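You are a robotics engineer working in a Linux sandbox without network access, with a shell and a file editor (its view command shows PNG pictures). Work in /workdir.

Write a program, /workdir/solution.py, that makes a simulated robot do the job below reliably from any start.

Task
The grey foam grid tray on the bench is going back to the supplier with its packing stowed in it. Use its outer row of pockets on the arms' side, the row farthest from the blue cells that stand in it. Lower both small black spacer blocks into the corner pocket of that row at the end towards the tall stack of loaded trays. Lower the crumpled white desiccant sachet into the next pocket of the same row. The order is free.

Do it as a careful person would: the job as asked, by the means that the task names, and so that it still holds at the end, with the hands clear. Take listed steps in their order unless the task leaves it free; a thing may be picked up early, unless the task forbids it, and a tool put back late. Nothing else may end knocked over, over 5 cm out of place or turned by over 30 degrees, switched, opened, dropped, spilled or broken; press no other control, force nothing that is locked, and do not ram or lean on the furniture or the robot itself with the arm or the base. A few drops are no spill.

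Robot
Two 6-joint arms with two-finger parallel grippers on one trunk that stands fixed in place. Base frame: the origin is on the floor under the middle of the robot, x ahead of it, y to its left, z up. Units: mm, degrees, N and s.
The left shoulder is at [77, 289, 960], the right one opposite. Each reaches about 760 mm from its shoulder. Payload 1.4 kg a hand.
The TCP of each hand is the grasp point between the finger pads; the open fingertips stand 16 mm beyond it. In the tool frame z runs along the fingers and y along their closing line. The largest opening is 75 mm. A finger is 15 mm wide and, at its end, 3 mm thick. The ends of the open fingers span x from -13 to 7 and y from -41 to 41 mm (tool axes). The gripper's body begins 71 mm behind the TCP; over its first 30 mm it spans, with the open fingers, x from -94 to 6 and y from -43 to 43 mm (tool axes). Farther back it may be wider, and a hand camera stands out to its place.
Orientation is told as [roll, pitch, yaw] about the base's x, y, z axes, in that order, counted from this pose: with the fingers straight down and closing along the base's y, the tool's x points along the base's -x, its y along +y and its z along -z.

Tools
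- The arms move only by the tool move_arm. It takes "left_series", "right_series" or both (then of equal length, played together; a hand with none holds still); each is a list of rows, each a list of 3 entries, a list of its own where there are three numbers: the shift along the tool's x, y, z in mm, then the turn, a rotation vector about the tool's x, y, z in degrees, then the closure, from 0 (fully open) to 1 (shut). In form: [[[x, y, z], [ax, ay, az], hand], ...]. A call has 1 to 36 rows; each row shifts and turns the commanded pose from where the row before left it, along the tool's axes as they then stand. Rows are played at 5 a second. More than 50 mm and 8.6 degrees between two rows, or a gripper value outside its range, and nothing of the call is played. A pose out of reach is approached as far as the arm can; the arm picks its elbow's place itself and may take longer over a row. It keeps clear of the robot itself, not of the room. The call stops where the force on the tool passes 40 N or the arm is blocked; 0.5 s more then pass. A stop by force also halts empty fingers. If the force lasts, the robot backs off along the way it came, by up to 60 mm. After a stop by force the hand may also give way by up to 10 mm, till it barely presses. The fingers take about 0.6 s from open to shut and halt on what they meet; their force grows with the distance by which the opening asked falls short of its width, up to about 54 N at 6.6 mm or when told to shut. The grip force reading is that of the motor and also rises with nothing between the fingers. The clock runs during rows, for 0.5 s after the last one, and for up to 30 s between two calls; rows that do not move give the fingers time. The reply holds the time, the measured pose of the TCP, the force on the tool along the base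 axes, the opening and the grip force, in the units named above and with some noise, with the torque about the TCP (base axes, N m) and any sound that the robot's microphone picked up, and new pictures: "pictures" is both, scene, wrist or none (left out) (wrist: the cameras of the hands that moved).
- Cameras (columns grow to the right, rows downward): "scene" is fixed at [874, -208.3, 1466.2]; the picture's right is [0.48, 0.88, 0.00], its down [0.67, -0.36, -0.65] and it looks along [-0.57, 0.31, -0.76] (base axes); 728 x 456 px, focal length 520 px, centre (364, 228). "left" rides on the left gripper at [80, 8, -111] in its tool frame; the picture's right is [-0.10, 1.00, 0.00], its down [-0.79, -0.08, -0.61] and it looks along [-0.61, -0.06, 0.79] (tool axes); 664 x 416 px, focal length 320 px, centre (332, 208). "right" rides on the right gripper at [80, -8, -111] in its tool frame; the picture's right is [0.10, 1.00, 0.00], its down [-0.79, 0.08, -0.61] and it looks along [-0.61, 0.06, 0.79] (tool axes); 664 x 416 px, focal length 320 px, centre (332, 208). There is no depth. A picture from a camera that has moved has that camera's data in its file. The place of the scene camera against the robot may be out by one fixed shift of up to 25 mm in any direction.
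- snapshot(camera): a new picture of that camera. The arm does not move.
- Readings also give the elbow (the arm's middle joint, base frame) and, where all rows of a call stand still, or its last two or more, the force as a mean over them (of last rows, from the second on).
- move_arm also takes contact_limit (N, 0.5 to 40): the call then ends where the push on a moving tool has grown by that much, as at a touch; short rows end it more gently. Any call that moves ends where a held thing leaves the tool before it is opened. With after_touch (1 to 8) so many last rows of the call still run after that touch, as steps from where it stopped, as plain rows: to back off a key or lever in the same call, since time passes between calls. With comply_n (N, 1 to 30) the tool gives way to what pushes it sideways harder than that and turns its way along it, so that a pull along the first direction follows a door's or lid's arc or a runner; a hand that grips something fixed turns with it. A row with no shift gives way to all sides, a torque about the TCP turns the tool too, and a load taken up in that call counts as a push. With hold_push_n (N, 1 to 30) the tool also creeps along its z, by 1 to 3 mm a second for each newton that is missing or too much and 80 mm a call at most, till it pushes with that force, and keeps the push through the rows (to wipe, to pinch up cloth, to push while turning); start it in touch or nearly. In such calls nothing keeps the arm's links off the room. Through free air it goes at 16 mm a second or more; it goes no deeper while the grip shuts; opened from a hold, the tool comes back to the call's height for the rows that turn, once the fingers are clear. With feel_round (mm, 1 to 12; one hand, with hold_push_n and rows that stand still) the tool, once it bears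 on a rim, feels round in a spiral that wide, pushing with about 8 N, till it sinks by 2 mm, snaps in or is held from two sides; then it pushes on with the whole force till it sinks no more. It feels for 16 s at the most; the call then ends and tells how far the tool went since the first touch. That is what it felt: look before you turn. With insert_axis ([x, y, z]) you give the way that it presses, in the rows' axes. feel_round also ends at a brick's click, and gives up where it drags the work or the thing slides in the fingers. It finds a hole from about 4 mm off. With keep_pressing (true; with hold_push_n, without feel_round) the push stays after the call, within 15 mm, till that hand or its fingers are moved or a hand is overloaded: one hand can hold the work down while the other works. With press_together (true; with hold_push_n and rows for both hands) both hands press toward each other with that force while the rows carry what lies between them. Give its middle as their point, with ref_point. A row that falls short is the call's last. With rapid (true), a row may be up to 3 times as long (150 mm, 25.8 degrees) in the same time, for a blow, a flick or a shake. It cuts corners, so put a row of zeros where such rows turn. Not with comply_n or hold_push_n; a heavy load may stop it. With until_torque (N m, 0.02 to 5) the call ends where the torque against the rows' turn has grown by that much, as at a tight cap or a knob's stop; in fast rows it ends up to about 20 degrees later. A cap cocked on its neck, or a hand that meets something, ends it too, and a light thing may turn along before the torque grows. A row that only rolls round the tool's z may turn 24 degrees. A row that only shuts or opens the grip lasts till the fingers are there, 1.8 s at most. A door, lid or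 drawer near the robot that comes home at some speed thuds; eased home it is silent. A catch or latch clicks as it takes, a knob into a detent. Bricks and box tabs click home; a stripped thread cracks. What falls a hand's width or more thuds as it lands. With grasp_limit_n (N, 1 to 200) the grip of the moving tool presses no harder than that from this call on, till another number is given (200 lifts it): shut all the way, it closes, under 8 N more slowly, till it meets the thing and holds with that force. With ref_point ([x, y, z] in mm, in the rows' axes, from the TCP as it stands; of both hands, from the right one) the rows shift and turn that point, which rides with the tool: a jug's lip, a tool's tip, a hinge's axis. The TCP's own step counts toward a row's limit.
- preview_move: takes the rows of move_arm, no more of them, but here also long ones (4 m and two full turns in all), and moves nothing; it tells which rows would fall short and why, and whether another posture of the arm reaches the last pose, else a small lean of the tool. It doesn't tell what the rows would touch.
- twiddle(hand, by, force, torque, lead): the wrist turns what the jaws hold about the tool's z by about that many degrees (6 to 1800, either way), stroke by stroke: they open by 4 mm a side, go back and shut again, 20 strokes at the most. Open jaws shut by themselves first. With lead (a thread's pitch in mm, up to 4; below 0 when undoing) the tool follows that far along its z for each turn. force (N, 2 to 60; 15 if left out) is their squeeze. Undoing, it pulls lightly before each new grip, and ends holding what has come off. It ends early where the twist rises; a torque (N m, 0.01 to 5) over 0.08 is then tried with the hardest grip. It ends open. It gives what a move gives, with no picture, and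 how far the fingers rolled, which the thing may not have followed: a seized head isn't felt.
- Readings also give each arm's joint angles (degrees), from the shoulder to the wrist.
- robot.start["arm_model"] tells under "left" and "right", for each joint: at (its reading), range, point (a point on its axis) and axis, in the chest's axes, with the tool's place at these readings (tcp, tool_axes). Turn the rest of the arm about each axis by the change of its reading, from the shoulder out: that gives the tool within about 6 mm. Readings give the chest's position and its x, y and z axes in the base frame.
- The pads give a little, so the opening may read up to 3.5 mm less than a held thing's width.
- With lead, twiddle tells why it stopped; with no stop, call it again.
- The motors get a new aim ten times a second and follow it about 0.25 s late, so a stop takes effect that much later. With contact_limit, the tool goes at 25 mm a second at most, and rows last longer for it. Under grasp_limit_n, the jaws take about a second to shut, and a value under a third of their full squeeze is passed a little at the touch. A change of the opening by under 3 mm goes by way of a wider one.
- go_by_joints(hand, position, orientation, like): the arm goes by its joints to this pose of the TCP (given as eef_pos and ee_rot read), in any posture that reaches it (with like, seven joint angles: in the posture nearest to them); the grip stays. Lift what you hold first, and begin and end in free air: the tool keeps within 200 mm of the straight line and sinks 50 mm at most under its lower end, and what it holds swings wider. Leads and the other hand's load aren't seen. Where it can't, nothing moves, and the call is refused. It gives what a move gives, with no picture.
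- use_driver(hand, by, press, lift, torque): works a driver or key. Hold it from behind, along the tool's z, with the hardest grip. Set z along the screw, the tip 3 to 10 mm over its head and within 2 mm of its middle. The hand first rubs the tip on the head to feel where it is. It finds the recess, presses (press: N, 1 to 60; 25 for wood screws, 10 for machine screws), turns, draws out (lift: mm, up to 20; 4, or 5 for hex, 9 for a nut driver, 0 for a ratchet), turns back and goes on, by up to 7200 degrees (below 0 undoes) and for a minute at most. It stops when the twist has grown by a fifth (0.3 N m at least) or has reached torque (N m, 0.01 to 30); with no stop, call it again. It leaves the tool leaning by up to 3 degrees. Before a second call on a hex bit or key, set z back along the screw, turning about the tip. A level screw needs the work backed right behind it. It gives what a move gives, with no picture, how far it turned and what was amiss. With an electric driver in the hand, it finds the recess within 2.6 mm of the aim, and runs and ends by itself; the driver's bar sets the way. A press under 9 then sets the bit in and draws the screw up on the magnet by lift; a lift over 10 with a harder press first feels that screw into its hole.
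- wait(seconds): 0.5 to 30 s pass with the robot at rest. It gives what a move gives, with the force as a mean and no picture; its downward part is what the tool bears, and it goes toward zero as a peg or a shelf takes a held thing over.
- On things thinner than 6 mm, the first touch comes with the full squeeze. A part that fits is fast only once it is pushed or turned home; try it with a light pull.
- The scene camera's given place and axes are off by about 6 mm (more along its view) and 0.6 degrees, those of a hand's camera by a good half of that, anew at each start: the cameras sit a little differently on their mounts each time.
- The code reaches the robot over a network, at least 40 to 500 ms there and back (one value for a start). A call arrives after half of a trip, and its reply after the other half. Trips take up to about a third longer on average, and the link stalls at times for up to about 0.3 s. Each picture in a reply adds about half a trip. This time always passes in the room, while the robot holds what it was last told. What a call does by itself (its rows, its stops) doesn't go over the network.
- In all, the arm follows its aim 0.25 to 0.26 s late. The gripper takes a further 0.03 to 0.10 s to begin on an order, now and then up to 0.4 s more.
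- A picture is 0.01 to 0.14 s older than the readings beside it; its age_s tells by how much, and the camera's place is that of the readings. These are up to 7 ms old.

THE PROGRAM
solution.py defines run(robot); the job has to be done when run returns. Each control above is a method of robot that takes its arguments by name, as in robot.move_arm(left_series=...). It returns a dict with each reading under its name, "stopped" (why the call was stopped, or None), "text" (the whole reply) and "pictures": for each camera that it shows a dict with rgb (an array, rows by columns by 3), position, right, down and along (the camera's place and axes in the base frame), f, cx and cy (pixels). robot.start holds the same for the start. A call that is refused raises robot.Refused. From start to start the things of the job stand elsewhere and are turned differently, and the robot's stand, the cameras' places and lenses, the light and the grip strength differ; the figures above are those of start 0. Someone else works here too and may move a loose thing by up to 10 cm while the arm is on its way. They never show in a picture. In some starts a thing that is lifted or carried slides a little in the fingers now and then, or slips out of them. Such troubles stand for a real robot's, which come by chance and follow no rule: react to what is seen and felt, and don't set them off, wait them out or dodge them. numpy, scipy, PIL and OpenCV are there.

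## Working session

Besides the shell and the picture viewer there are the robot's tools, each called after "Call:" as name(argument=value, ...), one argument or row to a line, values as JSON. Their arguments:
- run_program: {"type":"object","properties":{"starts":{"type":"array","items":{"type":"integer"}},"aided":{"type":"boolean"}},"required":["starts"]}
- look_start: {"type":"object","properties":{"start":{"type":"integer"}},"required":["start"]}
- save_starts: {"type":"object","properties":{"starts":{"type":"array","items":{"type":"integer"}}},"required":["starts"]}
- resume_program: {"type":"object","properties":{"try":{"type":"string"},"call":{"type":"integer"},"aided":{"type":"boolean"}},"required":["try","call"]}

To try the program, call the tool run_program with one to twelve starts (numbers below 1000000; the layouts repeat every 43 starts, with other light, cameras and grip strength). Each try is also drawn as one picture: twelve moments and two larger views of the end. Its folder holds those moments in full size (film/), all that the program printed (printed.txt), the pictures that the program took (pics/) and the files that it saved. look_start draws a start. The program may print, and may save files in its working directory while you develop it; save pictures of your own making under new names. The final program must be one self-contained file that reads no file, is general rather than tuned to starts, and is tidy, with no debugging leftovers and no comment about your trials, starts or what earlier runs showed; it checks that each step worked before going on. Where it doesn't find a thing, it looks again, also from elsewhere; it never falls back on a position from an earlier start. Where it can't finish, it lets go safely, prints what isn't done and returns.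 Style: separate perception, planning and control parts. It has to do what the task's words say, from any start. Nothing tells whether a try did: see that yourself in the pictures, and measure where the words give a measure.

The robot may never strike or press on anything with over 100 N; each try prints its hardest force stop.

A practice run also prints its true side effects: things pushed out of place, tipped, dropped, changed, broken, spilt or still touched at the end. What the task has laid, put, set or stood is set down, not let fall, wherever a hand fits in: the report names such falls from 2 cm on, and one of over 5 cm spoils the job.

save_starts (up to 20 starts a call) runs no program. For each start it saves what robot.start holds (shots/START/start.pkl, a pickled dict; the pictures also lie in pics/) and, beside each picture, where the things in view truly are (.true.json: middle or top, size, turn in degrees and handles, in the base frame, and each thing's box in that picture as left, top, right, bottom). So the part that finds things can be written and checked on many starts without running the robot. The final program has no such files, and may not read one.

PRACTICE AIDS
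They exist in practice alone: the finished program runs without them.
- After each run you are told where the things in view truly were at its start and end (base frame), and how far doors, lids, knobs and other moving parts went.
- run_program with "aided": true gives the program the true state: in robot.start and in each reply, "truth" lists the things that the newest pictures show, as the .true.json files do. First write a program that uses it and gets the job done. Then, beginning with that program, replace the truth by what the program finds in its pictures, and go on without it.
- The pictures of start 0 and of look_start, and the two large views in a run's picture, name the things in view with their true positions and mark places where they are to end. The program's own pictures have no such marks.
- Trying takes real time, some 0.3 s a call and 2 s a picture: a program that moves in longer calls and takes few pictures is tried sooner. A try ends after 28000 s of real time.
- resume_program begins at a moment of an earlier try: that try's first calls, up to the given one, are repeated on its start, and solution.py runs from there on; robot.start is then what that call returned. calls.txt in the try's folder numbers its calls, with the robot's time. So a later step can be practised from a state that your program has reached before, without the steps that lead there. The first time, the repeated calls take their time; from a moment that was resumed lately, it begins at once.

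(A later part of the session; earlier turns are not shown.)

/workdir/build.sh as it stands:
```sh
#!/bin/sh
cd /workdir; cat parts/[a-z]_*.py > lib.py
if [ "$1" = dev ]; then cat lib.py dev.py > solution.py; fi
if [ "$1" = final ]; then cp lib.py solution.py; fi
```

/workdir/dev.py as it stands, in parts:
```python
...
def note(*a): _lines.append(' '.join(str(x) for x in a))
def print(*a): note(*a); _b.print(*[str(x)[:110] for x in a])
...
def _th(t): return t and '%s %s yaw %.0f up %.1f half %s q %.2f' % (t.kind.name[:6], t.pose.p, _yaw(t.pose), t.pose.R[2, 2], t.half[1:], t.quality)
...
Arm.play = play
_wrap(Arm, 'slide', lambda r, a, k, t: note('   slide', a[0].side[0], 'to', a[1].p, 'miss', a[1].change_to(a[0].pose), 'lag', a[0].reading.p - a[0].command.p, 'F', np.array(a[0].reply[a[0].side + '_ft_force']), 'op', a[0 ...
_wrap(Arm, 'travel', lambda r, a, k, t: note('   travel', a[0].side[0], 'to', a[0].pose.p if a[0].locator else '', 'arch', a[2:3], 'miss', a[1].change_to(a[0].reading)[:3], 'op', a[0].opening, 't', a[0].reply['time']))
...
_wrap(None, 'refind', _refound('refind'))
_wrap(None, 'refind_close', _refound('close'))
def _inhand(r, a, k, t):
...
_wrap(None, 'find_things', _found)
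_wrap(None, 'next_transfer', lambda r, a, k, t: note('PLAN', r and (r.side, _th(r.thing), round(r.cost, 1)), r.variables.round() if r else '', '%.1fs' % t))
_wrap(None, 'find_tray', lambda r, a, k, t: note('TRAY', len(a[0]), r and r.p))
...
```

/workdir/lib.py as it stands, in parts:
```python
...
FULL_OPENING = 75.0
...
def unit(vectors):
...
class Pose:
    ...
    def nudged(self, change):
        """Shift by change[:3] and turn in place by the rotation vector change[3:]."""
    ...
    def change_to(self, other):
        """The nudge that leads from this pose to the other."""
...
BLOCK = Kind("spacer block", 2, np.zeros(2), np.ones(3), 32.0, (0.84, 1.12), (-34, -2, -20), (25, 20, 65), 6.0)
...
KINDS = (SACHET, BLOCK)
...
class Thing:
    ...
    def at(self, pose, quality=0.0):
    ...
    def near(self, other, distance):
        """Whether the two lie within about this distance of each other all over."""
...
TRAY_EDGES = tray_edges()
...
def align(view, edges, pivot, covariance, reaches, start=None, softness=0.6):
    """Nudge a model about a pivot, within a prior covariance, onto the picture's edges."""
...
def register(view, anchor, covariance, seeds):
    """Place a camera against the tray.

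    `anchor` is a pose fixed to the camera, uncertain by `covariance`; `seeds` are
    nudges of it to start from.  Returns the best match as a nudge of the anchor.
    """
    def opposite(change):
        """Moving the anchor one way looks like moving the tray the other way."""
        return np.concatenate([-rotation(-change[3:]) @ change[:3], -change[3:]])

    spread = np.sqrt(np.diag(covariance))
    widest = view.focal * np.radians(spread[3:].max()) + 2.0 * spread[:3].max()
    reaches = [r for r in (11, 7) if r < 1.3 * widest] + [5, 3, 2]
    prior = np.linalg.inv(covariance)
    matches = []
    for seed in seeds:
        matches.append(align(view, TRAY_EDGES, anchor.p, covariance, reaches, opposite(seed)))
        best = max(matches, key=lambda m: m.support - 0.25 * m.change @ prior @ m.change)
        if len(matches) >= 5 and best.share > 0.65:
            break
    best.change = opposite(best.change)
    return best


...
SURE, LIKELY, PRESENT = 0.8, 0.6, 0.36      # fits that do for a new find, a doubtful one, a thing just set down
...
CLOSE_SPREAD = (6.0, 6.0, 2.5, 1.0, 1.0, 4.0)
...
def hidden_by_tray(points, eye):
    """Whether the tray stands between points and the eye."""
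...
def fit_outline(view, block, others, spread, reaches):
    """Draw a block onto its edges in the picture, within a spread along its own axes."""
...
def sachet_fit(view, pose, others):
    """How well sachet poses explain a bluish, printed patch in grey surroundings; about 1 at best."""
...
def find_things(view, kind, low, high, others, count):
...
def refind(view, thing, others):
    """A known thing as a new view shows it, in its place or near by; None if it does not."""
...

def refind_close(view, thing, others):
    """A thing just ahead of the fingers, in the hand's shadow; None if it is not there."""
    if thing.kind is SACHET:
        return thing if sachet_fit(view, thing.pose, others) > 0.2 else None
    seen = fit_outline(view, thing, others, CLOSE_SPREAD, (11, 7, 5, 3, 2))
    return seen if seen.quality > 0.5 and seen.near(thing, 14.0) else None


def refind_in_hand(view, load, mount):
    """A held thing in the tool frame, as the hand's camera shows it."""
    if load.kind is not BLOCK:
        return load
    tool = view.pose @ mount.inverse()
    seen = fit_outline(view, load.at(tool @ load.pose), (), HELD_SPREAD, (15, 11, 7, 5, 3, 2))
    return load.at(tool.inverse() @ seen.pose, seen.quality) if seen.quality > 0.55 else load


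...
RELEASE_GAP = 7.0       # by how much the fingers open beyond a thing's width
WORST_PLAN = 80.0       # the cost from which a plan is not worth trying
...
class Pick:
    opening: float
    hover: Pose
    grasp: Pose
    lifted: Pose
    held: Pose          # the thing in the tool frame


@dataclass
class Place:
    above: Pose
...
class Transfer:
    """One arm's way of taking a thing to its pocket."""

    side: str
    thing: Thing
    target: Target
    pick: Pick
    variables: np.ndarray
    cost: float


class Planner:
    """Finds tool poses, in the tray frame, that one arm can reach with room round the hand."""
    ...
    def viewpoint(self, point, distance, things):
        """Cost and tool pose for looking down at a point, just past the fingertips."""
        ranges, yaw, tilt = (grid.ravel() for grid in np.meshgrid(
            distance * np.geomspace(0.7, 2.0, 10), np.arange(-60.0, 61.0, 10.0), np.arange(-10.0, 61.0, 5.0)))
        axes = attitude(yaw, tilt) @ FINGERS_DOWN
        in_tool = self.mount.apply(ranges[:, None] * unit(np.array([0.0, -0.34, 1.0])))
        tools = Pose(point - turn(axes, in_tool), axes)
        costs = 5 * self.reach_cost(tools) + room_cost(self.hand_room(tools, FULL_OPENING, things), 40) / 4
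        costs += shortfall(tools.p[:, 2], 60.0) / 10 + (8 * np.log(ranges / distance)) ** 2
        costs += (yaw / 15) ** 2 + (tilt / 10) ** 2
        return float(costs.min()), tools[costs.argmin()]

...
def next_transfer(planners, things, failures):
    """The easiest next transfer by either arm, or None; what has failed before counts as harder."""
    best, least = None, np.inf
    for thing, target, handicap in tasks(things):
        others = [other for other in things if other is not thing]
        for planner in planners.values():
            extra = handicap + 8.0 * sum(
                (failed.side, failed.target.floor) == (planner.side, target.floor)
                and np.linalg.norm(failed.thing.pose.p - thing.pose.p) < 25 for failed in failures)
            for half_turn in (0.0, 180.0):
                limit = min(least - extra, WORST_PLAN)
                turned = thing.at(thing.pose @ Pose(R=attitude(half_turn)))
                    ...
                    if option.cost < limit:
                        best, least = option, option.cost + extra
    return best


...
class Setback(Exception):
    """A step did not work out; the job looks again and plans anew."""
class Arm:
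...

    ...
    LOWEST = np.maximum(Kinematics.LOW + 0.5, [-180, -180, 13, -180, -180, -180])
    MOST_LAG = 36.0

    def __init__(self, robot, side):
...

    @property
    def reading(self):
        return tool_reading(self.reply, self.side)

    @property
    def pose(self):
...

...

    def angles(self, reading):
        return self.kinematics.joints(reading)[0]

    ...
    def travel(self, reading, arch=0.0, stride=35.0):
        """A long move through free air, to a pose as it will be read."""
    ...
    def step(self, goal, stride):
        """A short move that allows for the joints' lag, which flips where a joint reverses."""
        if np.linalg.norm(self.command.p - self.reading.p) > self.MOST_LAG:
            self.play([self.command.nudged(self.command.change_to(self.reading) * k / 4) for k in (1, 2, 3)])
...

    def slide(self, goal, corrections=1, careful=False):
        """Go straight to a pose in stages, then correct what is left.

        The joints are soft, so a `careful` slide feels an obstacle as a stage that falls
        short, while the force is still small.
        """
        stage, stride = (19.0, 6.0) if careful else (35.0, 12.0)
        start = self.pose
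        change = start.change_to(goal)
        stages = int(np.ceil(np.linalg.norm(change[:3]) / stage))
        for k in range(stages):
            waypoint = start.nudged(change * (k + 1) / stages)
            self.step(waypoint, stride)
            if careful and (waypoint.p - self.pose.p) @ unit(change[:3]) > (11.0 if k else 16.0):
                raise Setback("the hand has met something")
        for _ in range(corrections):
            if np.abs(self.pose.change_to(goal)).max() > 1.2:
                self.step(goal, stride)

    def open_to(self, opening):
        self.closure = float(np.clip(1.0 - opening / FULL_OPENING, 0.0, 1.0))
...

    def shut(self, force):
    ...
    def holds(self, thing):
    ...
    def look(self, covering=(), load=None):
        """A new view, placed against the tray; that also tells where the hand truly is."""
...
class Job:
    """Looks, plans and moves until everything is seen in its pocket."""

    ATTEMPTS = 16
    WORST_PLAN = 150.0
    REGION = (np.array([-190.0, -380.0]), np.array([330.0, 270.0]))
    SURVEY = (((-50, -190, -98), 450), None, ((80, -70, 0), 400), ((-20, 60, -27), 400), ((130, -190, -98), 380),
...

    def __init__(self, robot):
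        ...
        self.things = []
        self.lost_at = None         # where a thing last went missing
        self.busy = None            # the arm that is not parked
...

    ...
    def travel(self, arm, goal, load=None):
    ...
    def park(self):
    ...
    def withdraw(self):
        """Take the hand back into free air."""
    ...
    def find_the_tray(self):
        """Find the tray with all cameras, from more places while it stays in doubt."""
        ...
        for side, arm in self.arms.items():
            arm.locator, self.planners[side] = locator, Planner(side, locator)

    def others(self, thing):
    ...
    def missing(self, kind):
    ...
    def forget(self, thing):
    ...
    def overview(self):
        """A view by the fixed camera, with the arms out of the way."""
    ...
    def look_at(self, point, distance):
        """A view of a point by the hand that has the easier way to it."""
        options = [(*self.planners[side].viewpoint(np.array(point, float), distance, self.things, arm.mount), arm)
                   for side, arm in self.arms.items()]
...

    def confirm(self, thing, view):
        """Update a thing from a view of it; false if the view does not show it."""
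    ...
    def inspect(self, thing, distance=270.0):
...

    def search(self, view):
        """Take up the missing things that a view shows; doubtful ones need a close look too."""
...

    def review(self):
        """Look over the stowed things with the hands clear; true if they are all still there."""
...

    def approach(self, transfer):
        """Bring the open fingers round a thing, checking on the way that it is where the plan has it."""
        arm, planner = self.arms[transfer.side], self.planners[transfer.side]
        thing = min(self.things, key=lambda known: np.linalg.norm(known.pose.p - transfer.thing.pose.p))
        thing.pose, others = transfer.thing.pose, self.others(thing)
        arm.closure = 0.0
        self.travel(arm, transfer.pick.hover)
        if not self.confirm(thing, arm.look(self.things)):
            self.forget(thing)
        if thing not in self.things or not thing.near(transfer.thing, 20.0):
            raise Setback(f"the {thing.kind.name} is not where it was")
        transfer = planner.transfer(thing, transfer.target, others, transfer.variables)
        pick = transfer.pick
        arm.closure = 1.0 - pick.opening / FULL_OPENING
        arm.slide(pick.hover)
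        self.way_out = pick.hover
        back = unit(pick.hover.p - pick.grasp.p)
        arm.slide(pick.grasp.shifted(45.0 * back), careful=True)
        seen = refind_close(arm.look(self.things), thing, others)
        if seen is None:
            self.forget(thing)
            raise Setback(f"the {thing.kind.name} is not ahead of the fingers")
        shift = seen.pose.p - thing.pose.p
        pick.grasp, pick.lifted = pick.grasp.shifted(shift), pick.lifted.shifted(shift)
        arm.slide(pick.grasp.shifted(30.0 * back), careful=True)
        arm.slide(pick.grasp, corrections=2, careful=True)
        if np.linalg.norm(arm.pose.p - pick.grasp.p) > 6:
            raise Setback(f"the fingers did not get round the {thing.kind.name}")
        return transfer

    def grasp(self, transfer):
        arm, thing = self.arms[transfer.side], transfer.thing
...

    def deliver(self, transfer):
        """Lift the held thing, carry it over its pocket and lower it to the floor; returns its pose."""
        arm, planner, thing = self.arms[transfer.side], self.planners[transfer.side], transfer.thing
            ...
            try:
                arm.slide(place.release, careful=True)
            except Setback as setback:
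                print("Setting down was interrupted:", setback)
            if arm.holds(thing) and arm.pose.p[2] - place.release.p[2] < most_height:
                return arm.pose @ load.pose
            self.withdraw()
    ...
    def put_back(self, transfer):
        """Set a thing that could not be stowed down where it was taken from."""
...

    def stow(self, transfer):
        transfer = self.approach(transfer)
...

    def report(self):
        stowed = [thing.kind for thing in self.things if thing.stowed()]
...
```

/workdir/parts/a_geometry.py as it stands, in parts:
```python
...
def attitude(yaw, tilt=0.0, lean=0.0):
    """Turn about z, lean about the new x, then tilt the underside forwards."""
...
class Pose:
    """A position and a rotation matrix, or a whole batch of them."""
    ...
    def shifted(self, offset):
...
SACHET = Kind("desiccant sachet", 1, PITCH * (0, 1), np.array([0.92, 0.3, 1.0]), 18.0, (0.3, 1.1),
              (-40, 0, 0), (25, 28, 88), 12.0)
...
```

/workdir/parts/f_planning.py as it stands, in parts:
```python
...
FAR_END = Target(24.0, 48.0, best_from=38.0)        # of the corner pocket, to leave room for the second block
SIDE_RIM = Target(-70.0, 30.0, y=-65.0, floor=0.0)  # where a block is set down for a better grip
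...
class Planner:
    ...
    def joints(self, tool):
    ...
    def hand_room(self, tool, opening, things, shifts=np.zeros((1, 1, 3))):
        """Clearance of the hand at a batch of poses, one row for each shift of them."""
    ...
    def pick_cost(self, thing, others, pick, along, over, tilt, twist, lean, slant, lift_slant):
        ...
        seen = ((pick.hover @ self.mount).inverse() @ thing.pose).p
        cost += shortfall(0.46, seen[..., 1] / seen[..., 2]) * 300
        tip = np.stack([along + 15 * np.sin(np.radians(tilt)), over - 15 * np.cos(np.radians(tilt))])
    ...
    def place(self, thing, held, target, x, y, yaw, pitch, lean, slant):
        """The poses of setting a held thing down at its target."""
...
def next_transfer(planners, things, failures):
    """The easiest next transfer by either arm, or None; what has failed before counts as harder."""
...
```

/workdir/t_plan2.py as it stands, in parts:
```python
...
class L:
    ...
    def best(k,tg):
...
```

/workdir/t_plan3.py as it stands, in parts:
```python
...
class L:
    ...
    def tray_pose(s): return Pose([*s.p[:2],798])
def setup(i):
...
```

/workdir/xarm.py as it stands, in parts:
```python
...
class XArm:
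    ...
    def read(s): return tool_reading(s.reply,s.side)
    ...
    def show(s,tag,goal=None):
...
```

```bash
cd /workdir; sed -i 's|cost += shortfall(0.46, seen\[..., 1\] / seen\[..., 2\]) \* 300|cost += 300 * shortfall(seen[..., 1] / seen[..., 2], -0.46)         # in the picture from the hover|' parts/f_planning.py; ./build.sh dev
cat > t_brk.py <<'E'
from t_plan3 import *
np.set_printoptions(precision=1)
def brk(t,others,pl):
    pk=t.pick; v=t.variables
    P=pl.place(t.thing,pk.held,t.target,*v[8:])
    T=pl.locator.tray_pose()
    b=lambda p: Pose(p.p[None],p.R[None])
    print('    slack look,hover,grasp,lift,above,release',np.array([pl.joints(p)[1] for p in (pk.hover.shifted(pl.LOOKOUT),pk.hover,pk.grasp,pk.lifted,P.above,P.release)]),'open %.0f'%pk.opening)
    ap=np.multiply.outer([0,.14,.32,.6,1.],(pk.hover.p-pk.grasp.p)[None])
    print('    room approach others',pl.hand_room(b(pk.grasp),np.array([pk.opening]),others,ap).ravel(),'with thing',pl.hand_room(b(pk.grasp),np.array([pk.opening]),others+[t.thing],ap).ravel(),'place',pl.hand_room(b(P.release),2*t.thing.half[1]+7,others).ravel(),'hover',pk.hover.p,'joints',pl.joints(pk.grasp)[0])
for i in map(int,sys.argv[1:]):
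    P,things,PL=setup(i); print(i,P)
    for n in range(6):
        t=next_transfer(PL,things,[])
        if t is None: break
        k=min(things,key=lambda x:np.linalg.norm(x.pose.p-t.thing.pose.p))
        x,y,yaw=t.variables[8:11]
        tag='S' if k.kind is SACHET else 'rim' if t.target is SIDE_RIM else 'far' if t.target is FAR_END else 'near'
        print('  ',tag,t.side,'%.0f'%t.cost,k.pose.p[:2],t.variables.round()+0)
        if t.cost>7: brk(t,[o for o in things if o is not k],PL[t.side])
        k.pose=Pose([x,t.target.y+y,t.target.floor+k.half[2]],attitude(yaw))
E
export OMP_NUM_THREADS=1; python t_brk.py 13 11 1 20 16 2 3 5
```

```text
13 [621.  13. 798.]
   S right 25 [159.  -66.5] [-23.  16.  74.   9.  -9.  11.  10.   4.  -9.   2.   0.  -1.   2.   2.]
    slack look,hover,grasp,lift,above,release [72.9 86.2  7.1  7.2 20.1 20.4] open 75
    room approach others [ 5.5  6.6  9.  16.8 29.5] with thing [ 5.5  6.4  7.4 11.5 29.5] place [6.2] hover [ 51.  -74.9  86.4] joints [ 23.2  80.   22.7   3.8 -15.8  -5. ]
   rim right 1 [-106. -146.] [  5.  11.  19.  -1.   4.   9.   8.   0. -70.   0.   0.   5.   2.   3.]
   far left 9 [-70.  -64.8] [-25.   9.  54.   0.   0.  12.   6.   5.  37.  -2.   4. -13.  -7.  12.]
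    slack look,hover,grasp,lift,above,release [79.4 90.3 79.  76.4 10.   7.2] open 60
    room approach others [ 9.7 18.3 29.7 47.4 76.3] with thing [ 9.7 12.3 13.2 33.5 70.2] place [3.9] hover [-165.5  -65.4   86.3] joints [-44.6  51.7  65.5  19.   34.6 -30. ]
   near right 22 [  84. -141.] [-11.  10.  41.  20.  11.   5.   6.   7. -43.   2.   2.  -7.   2.   3.]
    slack look,hover,grasp,lift,above,release [64.3 87.8  8.6 24.7 12.6 22.7] open 55
    room approach others [ 3.   4.5 10.4 25.9 48.7] with thing [ 2.9  4.  10.4 25.9 48.7] place [3.2] hover [ -15.6 -151.8   45. ] joints [15.6 81.6 24.3 31.9 -8.  25.8]
11 [609.  63. 798.]
   S right 25 [159.  -66.5] [-23.  10.  87.   9. -19.  11.  11.   5.  -5.   1.   7.  -6.   0.   9.]
    slack look,hover,grasp,lift,above,release [82.6 61.3  7.3  9.7 20.6  8.4] open 75
    room approach others [ 6.9  8.2 10.5 15.3 21.4] with thing [ 3.7  4.6  6.3 10.7 21.4] place [5.6] hover [ 43.9 -73.   60.4] joints [ 29.   86.8  22.9 -16.5 -21.3 -18.1]
   far left 5 [-171. -136.] [-6. 14. 30. -4. -1. 12. -3.  4. 38. -1. -2.  9.  0.  9.]
   near right 9 [  38. -143.] [-19.   9.  48.   7.   4.   9.   8.  15. -42.   3.  -1. -11.   6.   6.]
    slack look,hover,grasp,lift,above,release [126.4 127.6  66.2  95.2  11.2  18.7] open 56
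    room approach others [ 4.9  6.2  8.3 24.7 46.7] with thing [ 4.9  6.   8.3 24.7 46.7] place [3.8] hover [ -80.6 -152.6   45. ] joints [ 23.7  66.1  60.    8.  -14.6  19.5]
1 [607. -37. 798.]
   S right 9 [159.  -66.5] [-19.  16.  64.   0.   3.  13.  -5.   0.  -1.   0.   1.  -2.  -1.   5.]
    slack look,hover,grasp,lift,above,release [72.3 91.1 11.1  7.2 31.  34.9] open 75
    room approach others [ 4.2  9.  15.1 24.5 38.1] with thing [ 4.2  9.  10.2 10.4 36.5] place [7.] hover [ 51.6 -69.7  78.3] joints [ 18.7  73.8  26.8  16.1 -15.3  11.2]
   far right 6 [  18. -133.] [-20.  10.  49.   1.   2.  10.   5.   2.  38.   2.  -3. -11.   5.  10.]
   near right 23 [ 110. -146.] [ -8.  11.  42.  21.  12.   4.   6.  19. -44.  -1.   0.  -8.  -2.   0.]
    slack look,hover,grasp,lift,above,release [65.2 88.6  6.9 50.4 35.2 50.2] open 54
    room approach others [ 3.2  4.3 10.1 25.3 46.8] with thing [ 3.2  4.3 10.1 25.3 46.8] place [3.] hover [  10. -147.   45.] joints [10.7 82.6 22.5 32.6 -8.8 27. ]
20 [567. -37. 798.]
   S right 5 [159.  -66.5] [-10.  12.  61.   0.   0.  13.  -3.   0.  -6.   0.   0.   1.   0.   2.]
   far right 5 [ -42. -131.] [-18.  10.  40.   0.   6.   9.  -1.   6.  39.   1.  -5.  -9.   5.   9.]
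   near right 23 [ 123. -132.] [ -3.  11.  35.  15.  14.   3.   1.   3. -42.   0.  -1.  -5.   0.   1.]
    slack look,hover,grasp,lift,above,release [60.1 85.3  7.9 14.  53.6 67.8] open 48
    room approach others [ 2.3  4.1 11.4 24.6 47.7] with thing [ 2.3  4.1 11.4 24.6 47.7] place [3.1] hover [  32. -147.   45.] joints [10.3 80.8 23.6 38.4 -1.4 26.3]
16 [536.  76. 798.]
   S left 5 [159.  -66.5] [-12.  14.  63.   0.   0.  13.   5.   0.   5.   0.  -1.  -3.   0.   1.]
   far right 7 [ -15. -195.] [-1. 14. 27.  1.  0. 12.  5. -3. 37.  3. -1. 13.  6. 12.]
   near right 19 [  99. -179.] [ -8.  11.  40. -28.  -8.  10.   1.   4. -44.   1.   1.  -6.   1.   1.]
    slack look,hover,grasp,lift,above,release [ 7.1 31.   8.5 14.6 24.4 37.8] open 71
    room approach others [  4.5  21.1  42.4  75.5 122.9] with thing [  4.5   5.9  26.7  66.2 122.9] place [3.2] hover [  66.1 -281.2   45. ] joints [ 12.4  79.7  24.2  52.7  34.7 -64.4]
2 [519.  13. 798.]
   S right 5 [159.  -66.5] [-12.  12.  56.   0.   0.  13.  -5.   0.  -4.   0.   0.   2.  -1.   2.]
   far right 6 [ 109. -136.] [ 1. 12. 28.  4.  9.  7.  3.  4. 38.  1.  3.  6.  0.  5.]
   near right 11 [   4. -121.] [  6.  12.   8.   4.  15.   5.   0.   5. -43.   1.  -1.   8.   1.   3.]
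    slack look,hover,grasp,lift,above,release [21.5 48.4 39.7 40.1 14.4 27.9] open 47
    room approach others [ 3.4  8.  16.6 25.8 52.9] with thing [ 3.4  6.  16.6 25.8 52.9] place [3.9] hover [  -7.9 -155.5   45. ] joints [16.5 66.8 47.  54.  11.8 19.6]
3 [581.  13. 798.]
   S right 8 [159.  -66.5] [-16.  16.  64.   0.   2.  13.  -4.   0. -10.   0.   0.   1.   1.   2.]
    slack look,hover,grasp,lift,above,release [66.9 86.3 11.7  7.4 22.  26.9] open 75
    room approach others [ 4.7  9.7 16.1 26.1 40.4] with thing [ 4.7  9.7 11.3 11.3 33.7] place [5.8] hover [ 54.9 -68.   80. ] joints [ 24.5  73.3  27.4  17.4 -21.1  13. ]
   far left 8 [-129. -143.] [-21.   9.  48.   4.   6.   9.   9.   9.  39.  -2.   3. -11.  -6.  10.]
    slack look,hover,grasp,lift,above,release [79.1 79.1 93.2 88.3 21.1 23. ] open 54
    room approach others [ 4.7  8.8 20.3 39.9 86.6] with thing [ 4.7  6.  20.3 39.9 86.6] place [3.9] hover [-237.4  -93.5   45. ] joints [-53.4  59.1  75.3   1.1  20.2 -11.4]
   near right 7 [  20. -141.] [ -5.  12.  15.   1.  10.   8.  -7.   1. -42.   2.  -2.  11.   4.   1.]
    slack look,hover,grasp,lift,above,release [15.  42.1 15.6 16.8 14.6 28.8] open 52
    room approach others [ 4.8  6.6 10.7 15.7 36.1] with thing [ 4.8  6.6 10.7 15.7 36.1] place [3.9] hover [ -35.5 -125.4   45. ] joints [16.3 74.3 30.8 58.5 -6.5 55.3]
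5 [595.  13. 798.]
   S right 13 [159.  -66.5] [-22.  18.  65.   0.   4.  12.  -2.   0.  -3.   0.   3.   4.  -2.   0.]
    slack look,hover,grasp,lift,above,release [68.2 87.2 10.7  7.6 24.7 30. ] open 74
    room approach others [ 4.   9.  15.5 25.6 40.1] with thing [ 4.   8.4  8.6  9.2 39.4] place [7.8] hover [ 48.9 -71.5  82.9] joints [ 23.6  74.   26.5  15.8 -19.1  14.1]
   far right 7 [ -39. -145.] [-21.  10.  52.   0.   0.  11.   5.  -5.  37.   2.  -2. -12.   6.  10.]
   near right 3 [  54. -153.] [-10.  12.  36.   0.   0.  10.  -1.   9. -43.   0.   0.  -4.   1.   1.]
```

```bash
cd /workdir; cat t_lag2.py; python t_lag2.py 010 011 | tail -70; grep -n "slide.*op \(3[3-7]\|1[5-9]\|2[0-9]\)\.[0-9]" runs/01[01]*/log.txt | awk '{print}' | grep -E "to \[[^]]* +-[0-9.]+ ?\] miss" | cut -c1-190
```

```text
from lib import *
import pickle,glob,sys
np.set_printoptions(suppress=True,precision=1,linewidth=200)
rows=[]
for f in sorted(sum((glob.glob(f'runs/{p}*/log.pkl') for p in sys.argv[1:]),[])):
    M=pickle.load(open(f,'rb'))['moves']; prev=None
    for m in M:
        if 'goal' not in m: prev=None if len(m['path'])>6 else prev; continue
        K=Kinematics(m['side']); lag=K.chain(m['read'])[0].p-K.chain(m['path'][-1])[0].p
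        if prev is not None and m['goal'][2]<=prev['goal'][2]+.01 and m['goal'][2]<60:
            d=m['goal']-prev['goal']
            if np.linalg.norm(d)>3: dirn=unit(d)
            else: dirn=prev.get('dir')
            m['dir']=dirn
            if dirn is not None and dirn[2]<0:
                miss=m['miss'][:3]; rows.append((f[5:-8],m['t'],-lag@dirn,np.linalg.norm(lag),-miss@dirn,np.linalg.norm(miss-(miss@dirn)*dirn),m['goal'][2],np.linalg.norm(d),m['op']))
        prev=m
a=np.array([r[2:] for r in rows]); print(len(a)); print(np.percentile(a[:,:4],[50,75,90,95,97,99],axis=0))
for r in rows:
    if r[3]>13.5 or r[4]>6 or r[5]>4.5: print(r[0],np.array(r[1:]))
506
[[ 4.1  5.2  0.2  1.3]
 [ 5.2  6.8  1.1  2.3]
 [ 7.2  9.   3.4  3.3]
 [10.7 13.5  5.5  4.9]
 [14.5 18.6  7.3  5.7]
 [18.4 26.9  9.5  8.1]]
010_start0 [116.9   6.4   6.8   7.3   2.6  42.1  20.   34.6]
010_start0 [219.5   8.6   9.1  10.9   2.2  22.8  22.8  48.6]
010_start0 [223.    4.7   5.6   0.8   5.6 -12.5  18.6  48.6]
010_start0 [224.8   0.2   0.4  -6.5   6.8 -30.1  18.6  48.6]
010_start0 [258.5  10.1  10.9   6.4   1.1 -28.5  16.   34.4]
010_start0 [259.9  15.   15.6   5.    0.7 -28.5   0.   34.4]
010_start6 [ 88.9   5.1   5.1  -1.6   5.1 -60.5  15.2  53. ]
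010_start6 [135.4   4.6   5.    7.4   2.8  28.2  17.6  58.8]
010_start6 [143.7  15.8  16.1   9.4   2.6 -46.6  15.9  58.8]
010_start6 [145.1  27.9  29.9   8.7   5.  -46.6   0.   58.8]
010_start6 [146.7   2.7   8.1  -5.2  17.2 -50.1   6.5  58.8]
011_start13 [67.8 12.6 13.6  3.   2.5 10.9  0.  18.9]
011_start13 [114.3  18.3  23.2  10.9   5.6 -79.3  15.   50.9]
011_start13 [116.2  26.7  32.1   9.1   4.9 -79.3   0.   50.6]
011_start13 [117.9  34.8  43.8   7.9   4.6 -79.3   0.   50.6]
011_start13 [134.3  -1.2   5.8   1.6   5.1  42.3  37.5  53.1]
011_start13 [158.2  16.4  18.8  11.4   2.3 -78.4  15.1  52.8]
011_start13 [198.3  12.8  15.    8.7   2.7 -78.2  15.2  57.9]
011_start13 [200.   19.7  21.9   7.4   3.7 -78.2   0.   57.9]
011_start13 [201.7  15.1  27.4  -4.5  13.7 -78.2   0.   57.6]
011_start2 [194.6   5.4   5.4   6.4   1.4  34.   26.2  36.8]
011_start3 [102.1  12.   16.4   2.6   5.3 -77.7   0.   50. ]
011_start3 [103.3  13.4  25.7   2.1   5.7 -77.7   0.   49.8]
011_start3 [140.   10.6  12.5   6.3   3.1 -76.9  15.   50. ]
011_start3 [141.4  14.3  19.2   3.5   8.2 -76.9   0.   50. ]
011_start3 [142.9  16.8  26.3   2.4   7.5 -76.9   0.   49.8]
011_start3 [180.6  13.9  16.9   3.1   5.8 -76.3   0.   48. ]
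011_start3 [182.   16.6  27.    2.4   6.6 -76.3   0.   48. ]
011_start3 [216.1  14.4  17.7   3.8   5.  -76.3   0.   49. ]
011_start3 [217.5  17.8  23.5   3.4   5.  -76.3   0.   49. ]
011_start3 [234.2   5.1   5.4   0.6   7.7  36.4  15.2  49. ]
011_start3 [251.9  11.1  13.4   6.3   3.1 -76.5  14.8  49. ]
011_start3 [253.3  15.5  18.8   4.    5.1 -76.5   0.   49. ]
011_start3 [254.7  18.4  24.7   2.9   5.8 -76.5   0.   48.8]
011_start3 [287.4  12.   14.7   3.    3.7 -76.2   0.   50. ]
011_start3 [288.6  14.5  22.7   2.6   4.  -76.2   0.   50. ]
011_start3 [334.5   6.8   8.1  12.9  10.6  29.4  16.3  53.2]
011_start3 [364.6  -5.7   6.    9.4   2.2  42.8  19.8  36. ]
011_start5 [29.4  2.1  4.3 -2.7  7.5 33.1 16.7 52.9]
011_start5 [ 73.2  10.7  11.4  10.2   8.2 -16.1  16.   34.2]
011_start5 [ 74.9  22.6  28.2   8.5   8.4 -16.1   0.   34.2]
011_start7 [85.8  6.8  7.3  5.4  5.1 24.8 23.  57. ]
011_start7 [150.2   3.1  14.6  -1.    4.1  45.    3.8  58. ]
011_start7 [151.4   1.1  16.1   0.5   2.3  45.    0.   58. ]
011_start7 [178.4   1.2   2.1   9.5   5.7  26.8  21.3  57. ]
011_start7 [207.    2.3   2.4   6.8   4.9  27.6  20.1  55. ]
011_start7 [222.1   1.7   2.1   7.7   5.8  23.4  23.7  61. ]
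runs/011_start2/log.txt:67:   slide r to [ 37.9   0.2 -25.1] miss [ 1.3  1.   0.5  0.1 -0.3 -0.1] lag [1.5 2.1 3.9] F [4.2 2.9 0.5] op 34.9 t 144.9
runs/011_start2/log.txt:95:   slide r to [-41.9   4.3 -21.8] miss [-0.9 -0.3 -0.4  0.  -0.2  0.5] lag [-0.5  1.1  5.6] F [-6.3 -3.3  2.2] op 36.8 t 200.9
runs/011_start3/log.txt:133:   slide l to [ 16.4  -0.8 -20.4] miss [-1.4 -0.8 -2.4  0.1  0.3 -0.3] lag [-3.   3.2  1.3] F [-3.2  2.2  0.1] op 34.8 t 312.4
runs/011_start3/log.txt:162:   slide r to [-50.7   4.2 -19.4] miss [ 0.7 -0.5  0.5 -0.2  0.1 -0.2] lag [-1.   0.6  1. ] F [-7.6 -4.5 -0.3] op 36.0 t 372.7
runs/011_start4/log.txt:65:   slide l to [ 40.4  -0.1 -27.8] miss [-0.5  0.4 -2.   0.   0.3  0. ] lag [-1.7  0.4  0.3] F [-5.9  1.1 -0.4] op 34.6 t 115.5
runs/011_start4/log.txt:94:   slide r to [-40.9   3.9 -15.8] miss [-0.4 -1.1 -0.8 -0.1  0.5  0.1] lag [ 0.1 -0.8  4. ] F [-4.4 -4.8  0.1] op 34.4 t 175.3
runs/011_start5/log.txt:40:   slide r to [ 12.5   2.1 -16.1] miss [ 5.4  3.8  9.9  0.8 -1.5  0. ] lag [ 8.1 10.  25.1] F [-11.6  -6.    4.3] op 34.2 t 74.9
runs/011_start5/log.txt:68:   slide r to [-49.8   0.6 -21. ] miss [-0.3  0.2  0.4 -0.1 -0.  -0.3] lag [-1.8  0.2  4.9] F [-0.3 -0.3  1.3] op 34.2 t 135.7
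```

```bash
cd /workdir; python - <<'E'
s=open('parts/g_control.py').read()
s=s.replace('''    MOST_LAG = 36.0
''','''    TOUCH_LAG, MOST_LAG = 14.5, 36.0        # of the hand behind its command, in touch and at the most
''')
s=s.replace('''    def angles(self, reading):''','''    @property
    def lag(self):
        return float(np.linalg.norm(self.command.p - self.reading.p))

    def angles(self, reading):''')
s=s.replace("if np.linalg.norm(self.command.p - self.reading.p) > self.MOST_LAG:","if self.lag > self.MOST_LAG:")
a=s.index('    def slide('); b=s.index('    def open_to')
s=s[:a]+'''    def slide(self, goal, corrections=1, careful=False):
        """Go straight to a pose in stages, then correct what is left; false if it met something.

        The joints are soft, so a `careful` slide feels an obstacle as a growing lag, while
        the force is still small.
        """
        stage, stride = (19.0, 6.0) if careful else (35.0, 12.0)
        start = self.pose
        change = start.change_to(goal)
        stages = 1 + int(np.linalg.norm(change[:3]) / stage)
        for k in range(stages + corrections):
            if k >= stages and (np.abs(self.pose.change_to(goal)).max() < 1.2 or careful and self.lag > 11.0):
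                break
            waypoint = start.nudged(change * min((k + 1) / stages, 1.0))
            self.step(waypoint, stride)
            if careful and self.lag > self.TOUCH_LAG and np.linalg.norm(waypoint.p - self.pose.p) > 4.0:
                return False
        return True

'''+s[b:]
open('parts/g_control.py','w').write(s)

s=open('parts/b_vision.py').read()
s=s.replace('''    matches = []
    for seed in seeds:
        matches.append(align(view, TRAY_EDGES, anchor.p''','''    edges = TRAY_EDGES[unit(view.pose.p - TRAY_EDGES.middle)[:, 2] > 0.2]      # grazing views mislead
    matches = []
    for seed in seeds:
        matches.append(align(view, edges, anchor.p''')
open('parts/b_vision.py','w').write(s)

s=open('parts/d_things.py').read()
a=s.index('def refind_close'); b=s.index('def refind_in_hand')
s=s[:a]+'''def refind_ahead(view, thing, others, shaded):
    """A thing ahead of the fingers, perhaps in the hand's shadow; None if it is not there."""
    if thing.kind is SACHET:
        return thing if sachet_fit(view, thing.pose, others) > 0.2 else None
    seen = fit_outline(view, thing, others, CLOSE_SPREAD, (11, 7, 5, 3, 2)) if shaded else refind(view, thing, others)
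    return seen if seen is not None and seen.quality > 0.5 and seen.near(thing, 16.0) else None


'''+s[b:]
open('parts/d_things.py','w').write(s)

s=open('parts/f_planning.py').read()
s=s.replace('''        costs += (yaw / 15) ** 2 + (tilt / 10) ** 2
''','''        around = point + np.array([(x, y, 0.0) for x in (-20, 20) for y in (-20, 20)])
        costs += [4.0 * hidden_by_tray(around, eye).sum() for eye in (tools @ self.mount).p]
        costs += (yaw / 15) ** 2 + (tilt / 10) ** 2
''')
s=s.replace('''    held: Pose          # the thing in the tool frame
''','''    held: Pose          # the thing in the tool frame

    def shift(self, offset):
        self.hover, self.grasp, self.lifted = (pose.shifted(offset) for pose in (self.hover, self.grasp, self.lifted))
''')
open('parts/f_planning.py','w').write(s)

s=open('parts/h_job.py').read()
s=s.replace("    WORST_PLAN = 150.0\n","")
s=s.replace('''        self.lost_at = None         # where''','''        self.doubtful = []          # things that need a close look
        self.lost_at = None         # where''')
s=s.replace("Planner(side, locator)","Planner(side, locator, arm.mount)")
s=s.replace("distance, self.things, arm.mount), arm)","distance, self.things), arm)")
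a=s.index('    def search('); b=s.index('    def review(')
s=s[:a]+'''    def settle_doubts(self):
        """Take a close look at each doubtful thing, and forget those that it does not show."""
        while self.doubtful:
            thing = self.doubtful.pop()
            if not (self.inspect(thing) or thing.quality > SURE and self.inspect(thing, 420.0)):
                self.forget(thing)

    def search(self, view):
        """Take up the missing things that a view shows."""
        for kind in KINDS:
            if self.missing(kind):
                found = find_things(view, kind, *self.REGION, self.things, self.missing(kind))
                found = [thing for thing in found if thing.quality > LIKELY]
                self.things += found
                self.doubtful += [thing for thing in found if kind is BLOCK or thing.quality < SURE]

    def survey(self):
        """Look from one place after another until all things are known."""
        self.settle_doubts()
        places = self.SURVEY if self.lost_at is None else (((*self.lost_at[:2], -50), 380), *self.SURVEY)
        for place in places:
            if any(self.missing(kind) for kind in KINDS):
                self.search(self.overview() if place is None else self.look_at(*place))
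                self.settle_doubts()
        self.lost_at = None

'''+s[b:]
a=s.index('    def approach('); b=s.index('    def deliver(')
s=s[:a]+'''    def approach(self, transfer):
        """Bring the open fingers round a thing, which is also their landmark on the way down."""
        arm, pick, thing = self.arms[transfer.side], transfer.pick, transfer.thing
        arm.closure = 0.0
        self.travel(arm, pick.hover.shifted(Planner.LOOKOUT))
        arm.look(self.things)
        arm.closure = 1.0 - pick.opening / FULL_OPENING
        arm.slide(pick.hover)
        self.way_out = pick.hover
        back = unit(pick.hover.p - pick.grasp.p)
        for shaded, short_by in ((False, 45.0), (True, 30.0)):
            seen = refind_ahead(arm.look(self.things), thing, self.others(transfer.known), shaded)
            if seen is None:
                raise Setback(f"the {thing.kind.name} is not where it was")
            pick.shift(seen.pose.p - thing.pose.p)
            thing = seen
            if not arm.slide(pick.grasp.shifted(short_by * back), careful=True):
                raise Setback("the hand has met something")
        arm.slide(pick.grasp, corrections=2, careful=True)
        if np.linalg.norm(arm.pose.p - pick.grasp.p) > 6.5:
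            raise Setback(f"the fingers did not get round the {thing.kind.name}")

    def grasp(self, transfer):
        arm, thing = self.arms[transfer.side], transfer.thing
        arm.shut(thing.kind.force)
        if not arm.holds(thing):
            arm.open_to(transfer.pick.opening)
            raise Setback(f"the grip on the {thing.kind.name} was not sound")
        self.way_out = transfer.pick.lifted

'''+s[b:]
s=s.replace('''            try:
                arm.slide(place.release, careful=True)
            except Setback as setback:
                print("Setting down was interrupted:", setback)
''','''            arm.slide(place.release, careful=True)
''')
s=s.replace('"""Lift the held thing, carry it over its pocket and lower it to the floor; returns its pose."""','"""Lift the held thing, carry it over its target and lower it there; returns its pose."""')
a=s.index('    def stow('); b=s.index('    def report(')
s=s[:a]+'''    def carry_out(self, transfer):
        arm, thing = self.arms[transfer.side], transfer.thing
        self.doubtful = [transfer.known]
        self.approach(transfer)
        self.grasp(transfer)
        self.forget(self.doubtful.pop())
        try:
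            rest = self.deliver(transfer)
        except Setback:
            if arm.holds(thing):
                self.put_back(transfer)
            self.lost_at = arm.pose.p
            raise
        arm.open_to(2 * thing.half[1] + RELEASE_GAP)
        yaw = np.degrees(np.arctan2(rest.R[1, 0], rest.R[0, 0]))
        placed = thing.at(Pose([*rest.p[:2], transfer.target.floor + thing.half[2]], attitude(yaw)))
        self.things.append(placed)
        self.withdraw()
        if not (self.inspect(placed) or self.confirm(placed, self.overview()) or self.inspect(placed, 400.0)):
            self.forget(placed)
            raise Setback(f"the {thing.kind.name} is not seen where it was set down")

    def work(self):
        self.find_the_tray()
        failures, idle_rounds = [], 0
        for _ in range(self.ATTEMPTS):
            transfer = None
            try:
                self.withdraw()
                self.survey()
                transfer = next_transfer(self.planners, self.things, failures)
                if transfer is not None:
                    self.carry_out(transfer)
                elif self.review():
                    idle_rounds += 1
                    if not self.undone() or idle_rounds > 1:
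                        break
                    self.doubtful = [thing for thing in self.things if not thing.stowed()]
            except Setback as setback:
                print("Setback:", setback)
                failures += [transfer] if transfer else []
        self.withdraw()
        self.park()

    def undone(self):
        stowed = [thing.kind for thing in self.things if thing.stowed()]
        return [f"{kind.count - stowed.count(kind)} of {kind.count} {kind.name}"
                for kind in KINDS if stowed.count(kind) < kind.count]


def run(robot):
    job = Job(robot)
    try:
        job.work()
    except Setback as setback:
        print("Giving up:", setback)
    print("Not stowed: " + ", ".join(job.undone()) if job.undone() else "All stowed.")
'''
open('parts/h_job.py','w').write(s)

s=open('parts/f_planning.py').read()
s=s.replace('''    side: str
    thing: Thing
    target: Target
    pick: Pick
    variables: np.ndarray
    cost: float
''','''    side: str
    thing: Thing        # with its x pointing away from the hand
    target: Target
    pick: Pick
    variables: np.ndarray
    cost: float
    known: Thing = None     # the same thing as the job has it on record
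''')
s=s.replace('''                        best, least = option, option.cost + extra
''','''                        best, least = option, option.cost + extra
                        best.known = thing
''')
s=s.replace("One arm's way of taking a thing to its pocket.","One arm's way of taking a thing to a target.")
open('parts/f_planning.py','w').write(s)

s=open('dev.py').read()
s=s.replace("'refind_close'","'refind_ahead'")
s=s.replace("note('   slide', a[0].side[0], 'to'","note('   slide', a[0].side[0], '' if r else 'MET', 'to'")
s=s.replace("(r.side, _th(r.thing), round(r.cost, 1))","(r.side, _th(r.thing), round(r.cost, 1), r.target.floor)")
open('dev.py','w').write(s)
E
./build.sh dev; python -c "import solution"; python -m pyflakes lib.py 2>/dev/null | head
```

```text
(no output)
```

Call:
run_program(
  starts=[13,5,7,3,1,20,11,16],
  aided=true,
)

```text
start 13: the program ran to its end; ended at 327 s after 159 calls; force stops 0; side effects: none; picture: runs/014_start13/film.png
truly, at the start (base frame, mm): spacer block middle [515.0, -133.0, 713.0], turned 47.0 degrees; front row eighth pocket top [618.0, 13.0, 744.0], turned -90.0 degrees; spacer block middle [705.0, -128.0, 713.0], turned 61.0 degrees; desiccant sachet middle [777.0, -53.0, 827.0], turned -90.0 degrees; front row seventh pocket top [618.0, 138.0, 744.0], turned -90.0 degrees
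truly, at the end (base frame, mm): spacer block middle [661.0, 10.0, 757.0], turned 89.0 degrees; front row eighth pocket top [618.0, 13.0, 744.0], turned -90.0 degrees; spacer block middle [582.0, 15.0, 757.0], turned 87.0 degrees; desiccant sachet middle [615.0, 142.0, 792.0], turned -96.0 degrees; front row seventh pocket top [618.0, 138.0, 744.0], turned -90.0 degrees
All stowed.
cpu 18 looks 26

start 5: the program ran to its end; ended at 235 s after 129 calls; force stops 0; side effects: none; picture: runs/014_start5/film.png
truly, at the start (base frame, mm): spacer block middle [556.0, -132.0, 713.0], turned 129.0 degrees; front row eighth pocket top [592.0, 13.0, 744.0], turned -90.0 degrees; spacer block middle [649.0, -140.0, 713.0], turned -90.0 degrees; desiccant sachet middle [751.0, -53.0, 827.0], turned -90.0 degrees; front row seventh pocket top [592.0, 138.0, 744.0], turned -90.0 degrees
truly, at the end (base frame, mm): spacer block middle [638.0, 20.0, 757.0], turned 89.0 degrees; front row eighth pocket top [592.0, 13.0, 744.0], turned -90.0 degrees; spacer block middle [555.0, 14.0, 757.0], turned -90.0 degrees; desiccant sachet middle [580.0, 135.0, 792.0], turned -92.0 degrees
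All stowed.
cpu 11 looks 20

start 7: the program ran to its end; ended at 207 s after 125 calls; force stops 0; side effects: none; picture: runs/014_start7/film.png
truly, at the start (base frame, mm): spacer block middle [354.0, -141.0, 713.0], turned 99.0 degrees; front row eighth pocket top [508.0, 13.0, 744.0], turned -90.0 degrees; spacer block middle [572.0, -132.0, 713.0], turned 111.0 degrees; desiccant sachet middle [667.0, -53.0, 827.0], turned -90.0 degrees; front row seventh pocket top [508.0, 138.0, 744.0], turned -90.0 degrees
truly, at the end (base frame, mm): spacer block middle [553.0, 19.0, 757.0], turned 86.0 degrees; front row eighth pocket top [508.0, 13.0, 744.0], turned -90.0 degrees; spacer block middle [471.0, 17.0, 757.0], turned 87.0 degrees; desiccant sachet middle [494.0, 140.0, 792.0], turned -91.0 degrees
All stowed.
cpu 12 looks 19

start 3: the program ran to its end; ended at 212 s after 129 calls; force stops 0; side effects: none; picture: runs/014_start3/film.png
truly, at the start (base frame, mm): spacer block middle [452.0, -130.0, 713.0], turned -125.0 degrees; front row eighth pocket top [578.0, 13.0, 744.0], turned -90.0 degrees; spacer block middle [601.0, -128.0, 713.0], turned 50.0 degrees; desiccant sachet middle [737.0, -53.0, 827.0], turned -90.0 degrees; front row seventh pocket top [578.0, 138.0, 744.0], turned -90.0 degrees
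truly, at the end (base frame, mm): spacer block middle [621.0, 10.0, 757.0], turned -94.0 degrees; front row eighth pocket top [578.0, 13.0, 744.0], turned -90.0 degrees; spacer block middle [539.0, 17.0, 757.0], turned 87.0 degrees; desiccant sachet middle [564.0, 139.0, 792.0], turned -91.0 degrees; front row seventh pocket top [578.0, 138.0, 744.0], turned -90.0 degrees
All stowed.
cpu 12 looks 19

start 1: the program ran to its end; ended at 264 s after 148 calls; force stops 0; side effects: none; picture: runs/014_start1/film.png
truly, at the start (base frame, mm): spacer block middle [625.0, -170.0, 713.0], turned 107.0 degrees; front row eighth pocket top [604.0, -37.0, 744.0], turned -90.0 degrees; spacer block middle [717.0, -183.0, 713.0], turned 54.0 degrees; desiccant sachet middle [763.0, -103.0, 827.0], turned -90.0 degrees; front row seventh pocket top [604.0, 88.0, 744.0], turned -90.0 degrees
truly, at the end (base frame, mm): spacer block middle [651.0, -30.0, 757.0], turned 90.0 degrees; front row eighth pocket top [604.0, -37.0, 744.0], turned -90.0 degrees; spacer block middle [568.0, -36.0, 757.0], turned 87.0 degrees; desiccant sachet middle [606.0, 90.0, 792.0], turned -88.0 degrees
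Setback: the spacer block is not where it was
All stowed.
cpu 16 looks 26

start 20: the program ran to its end; ended at 304 s after 163 calls; force stops 0; side effects: spacer is still touched; picture: runs/014_start20/film.png
truly, at the start (base frame, mm): spacer block middle [525.0, -168.0, 713.0], turned 101.0 degrees; front row eighth pocket top [564.0, -37.0, 744.0], turned -90.0 degrees; spacer block middle [690.0, -169.0, 713.0], turned 63.0 degrees; desiccant sachet middle [723.0, -103.0, 827.0], turned -90.0 degrees; front row seventh pocket top [564.0, 88.0, 744.0], turned -90.0 degrees
truly, at the end (base frame, mm): spacer block middle [606.0, -28.0, 757.0], turned 86.0 degrees; front row eighth pocket top [564.0, -37.0, 744.0], turned -90.0 degrees; spacer block middle [620.0, -223.0, 736.0], turned 71.0 degrees; desiccant sachet middle [556.0, 92.0, 792.0], turned -89.0 degrees
Setback: the spacer block is not where it was
Setback: right hand out of reach, approached as far as the arm can
Setback: the hand is held up
Setback: the hand is held up
Setback: the hand is held up
Setback: the hand is held up
Setback: the hand is held up
Setback: the hand is held up
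Setback: the hand is held up
Setback: the hand is held up
Setback: the hand is held up
Setback: the hand is held up
Setback: the hand is held up
Setback: the hand is held up
Setback: the hand is held up
Giving up: the hand is held up
Not stowed: 1 of 2 spacer block
cpu 19 looks 26

start 11: the program ran to its end; ended at 487 s after 258 calls; force stops 0; side effects: spacer was dropped, not set down; spacer block was let fall 10 cm into its place; picture: runs/014_start11/film.png
truly, at the start (base frame, mm): spacer block middle [438.0, -73.0, 713.0], turned 111.0 degrees; front row eighth pocket top [606.0, 63.0, 744.0], turned -90.0 degrees; spacer block middle [647.0, -80.0, 713.0], turned 83.0 degrees; desiccant sachet middle [765.0, -3.0, 827.0], turned -90.0 degrees; front row seventh pocket top [606.0, 188.0, 744.0], turned -90.0 degrees
truly, at the end (base frame, mm): spacer block middle [583.0, 63.0, 761.0], turned 72.0 degrees; front row eighth pocket top [606.0, 63.0, 744.0], turned -90.0 degrees; spacer block middle [657.0, 58.0, 757.0], turned 88.0 degrees; desiccant sachet middle [599.0, 193.0, 792.0], turned -91.0 degrees; front row seventh pocket top [606.0, 188.0, 744.0], turned -90.0 degrees
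Setback: the spacer block is not where it was
Setback: stopped in row 5 (left hand): the held thing left the tool; the commanded pose is now the measured one
Setback: stopped in row 9 (left hand): the held thing left the tool; the commanded pose is now the measured one
Setback: the fingers did not get round the spacer block
All stowed.
cpu 29 looks 46

start 16: the program ran to its end; ended at 218 s after 127 calls; force stops 0; side effects: none; picture: runs/014_start16/film.png
truly, at the start (base frame, mm): spacer block middle [521.0, -119.0, 713.0], turned 121.0 degrees; front row eighth pocket top [533.0, 76.0, 744.0], turned -90.0 degrees; spacer block middle [635.0, -103.0, 713.0], turned -161.0 degrees; desiccant sachet middle [692.0, 9.0, 827.0], turned -90.0 degrees; front row seventh pocket top [533.0, 200.0, 744.0], turned -90.0 degrees
truly, at the end (base frame, mm): spacer block middle [576.0, 81.0, 757.0], turned 91.0 degrees; front row eighth pocket top [533.0, 76.0, 744.0], turned -90.0 degrees; spacer block middle [494.0, 79.0, 757.0], turned 95.0 degrees; desiccant sachet middle [522.0, 202.0, 792.0], turned -91.0 degrees; front row seventh pocket top [533.0, 200.0, 744.0], turned -90.0 degrees
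All stowed.
cpu 14 looks 19
```

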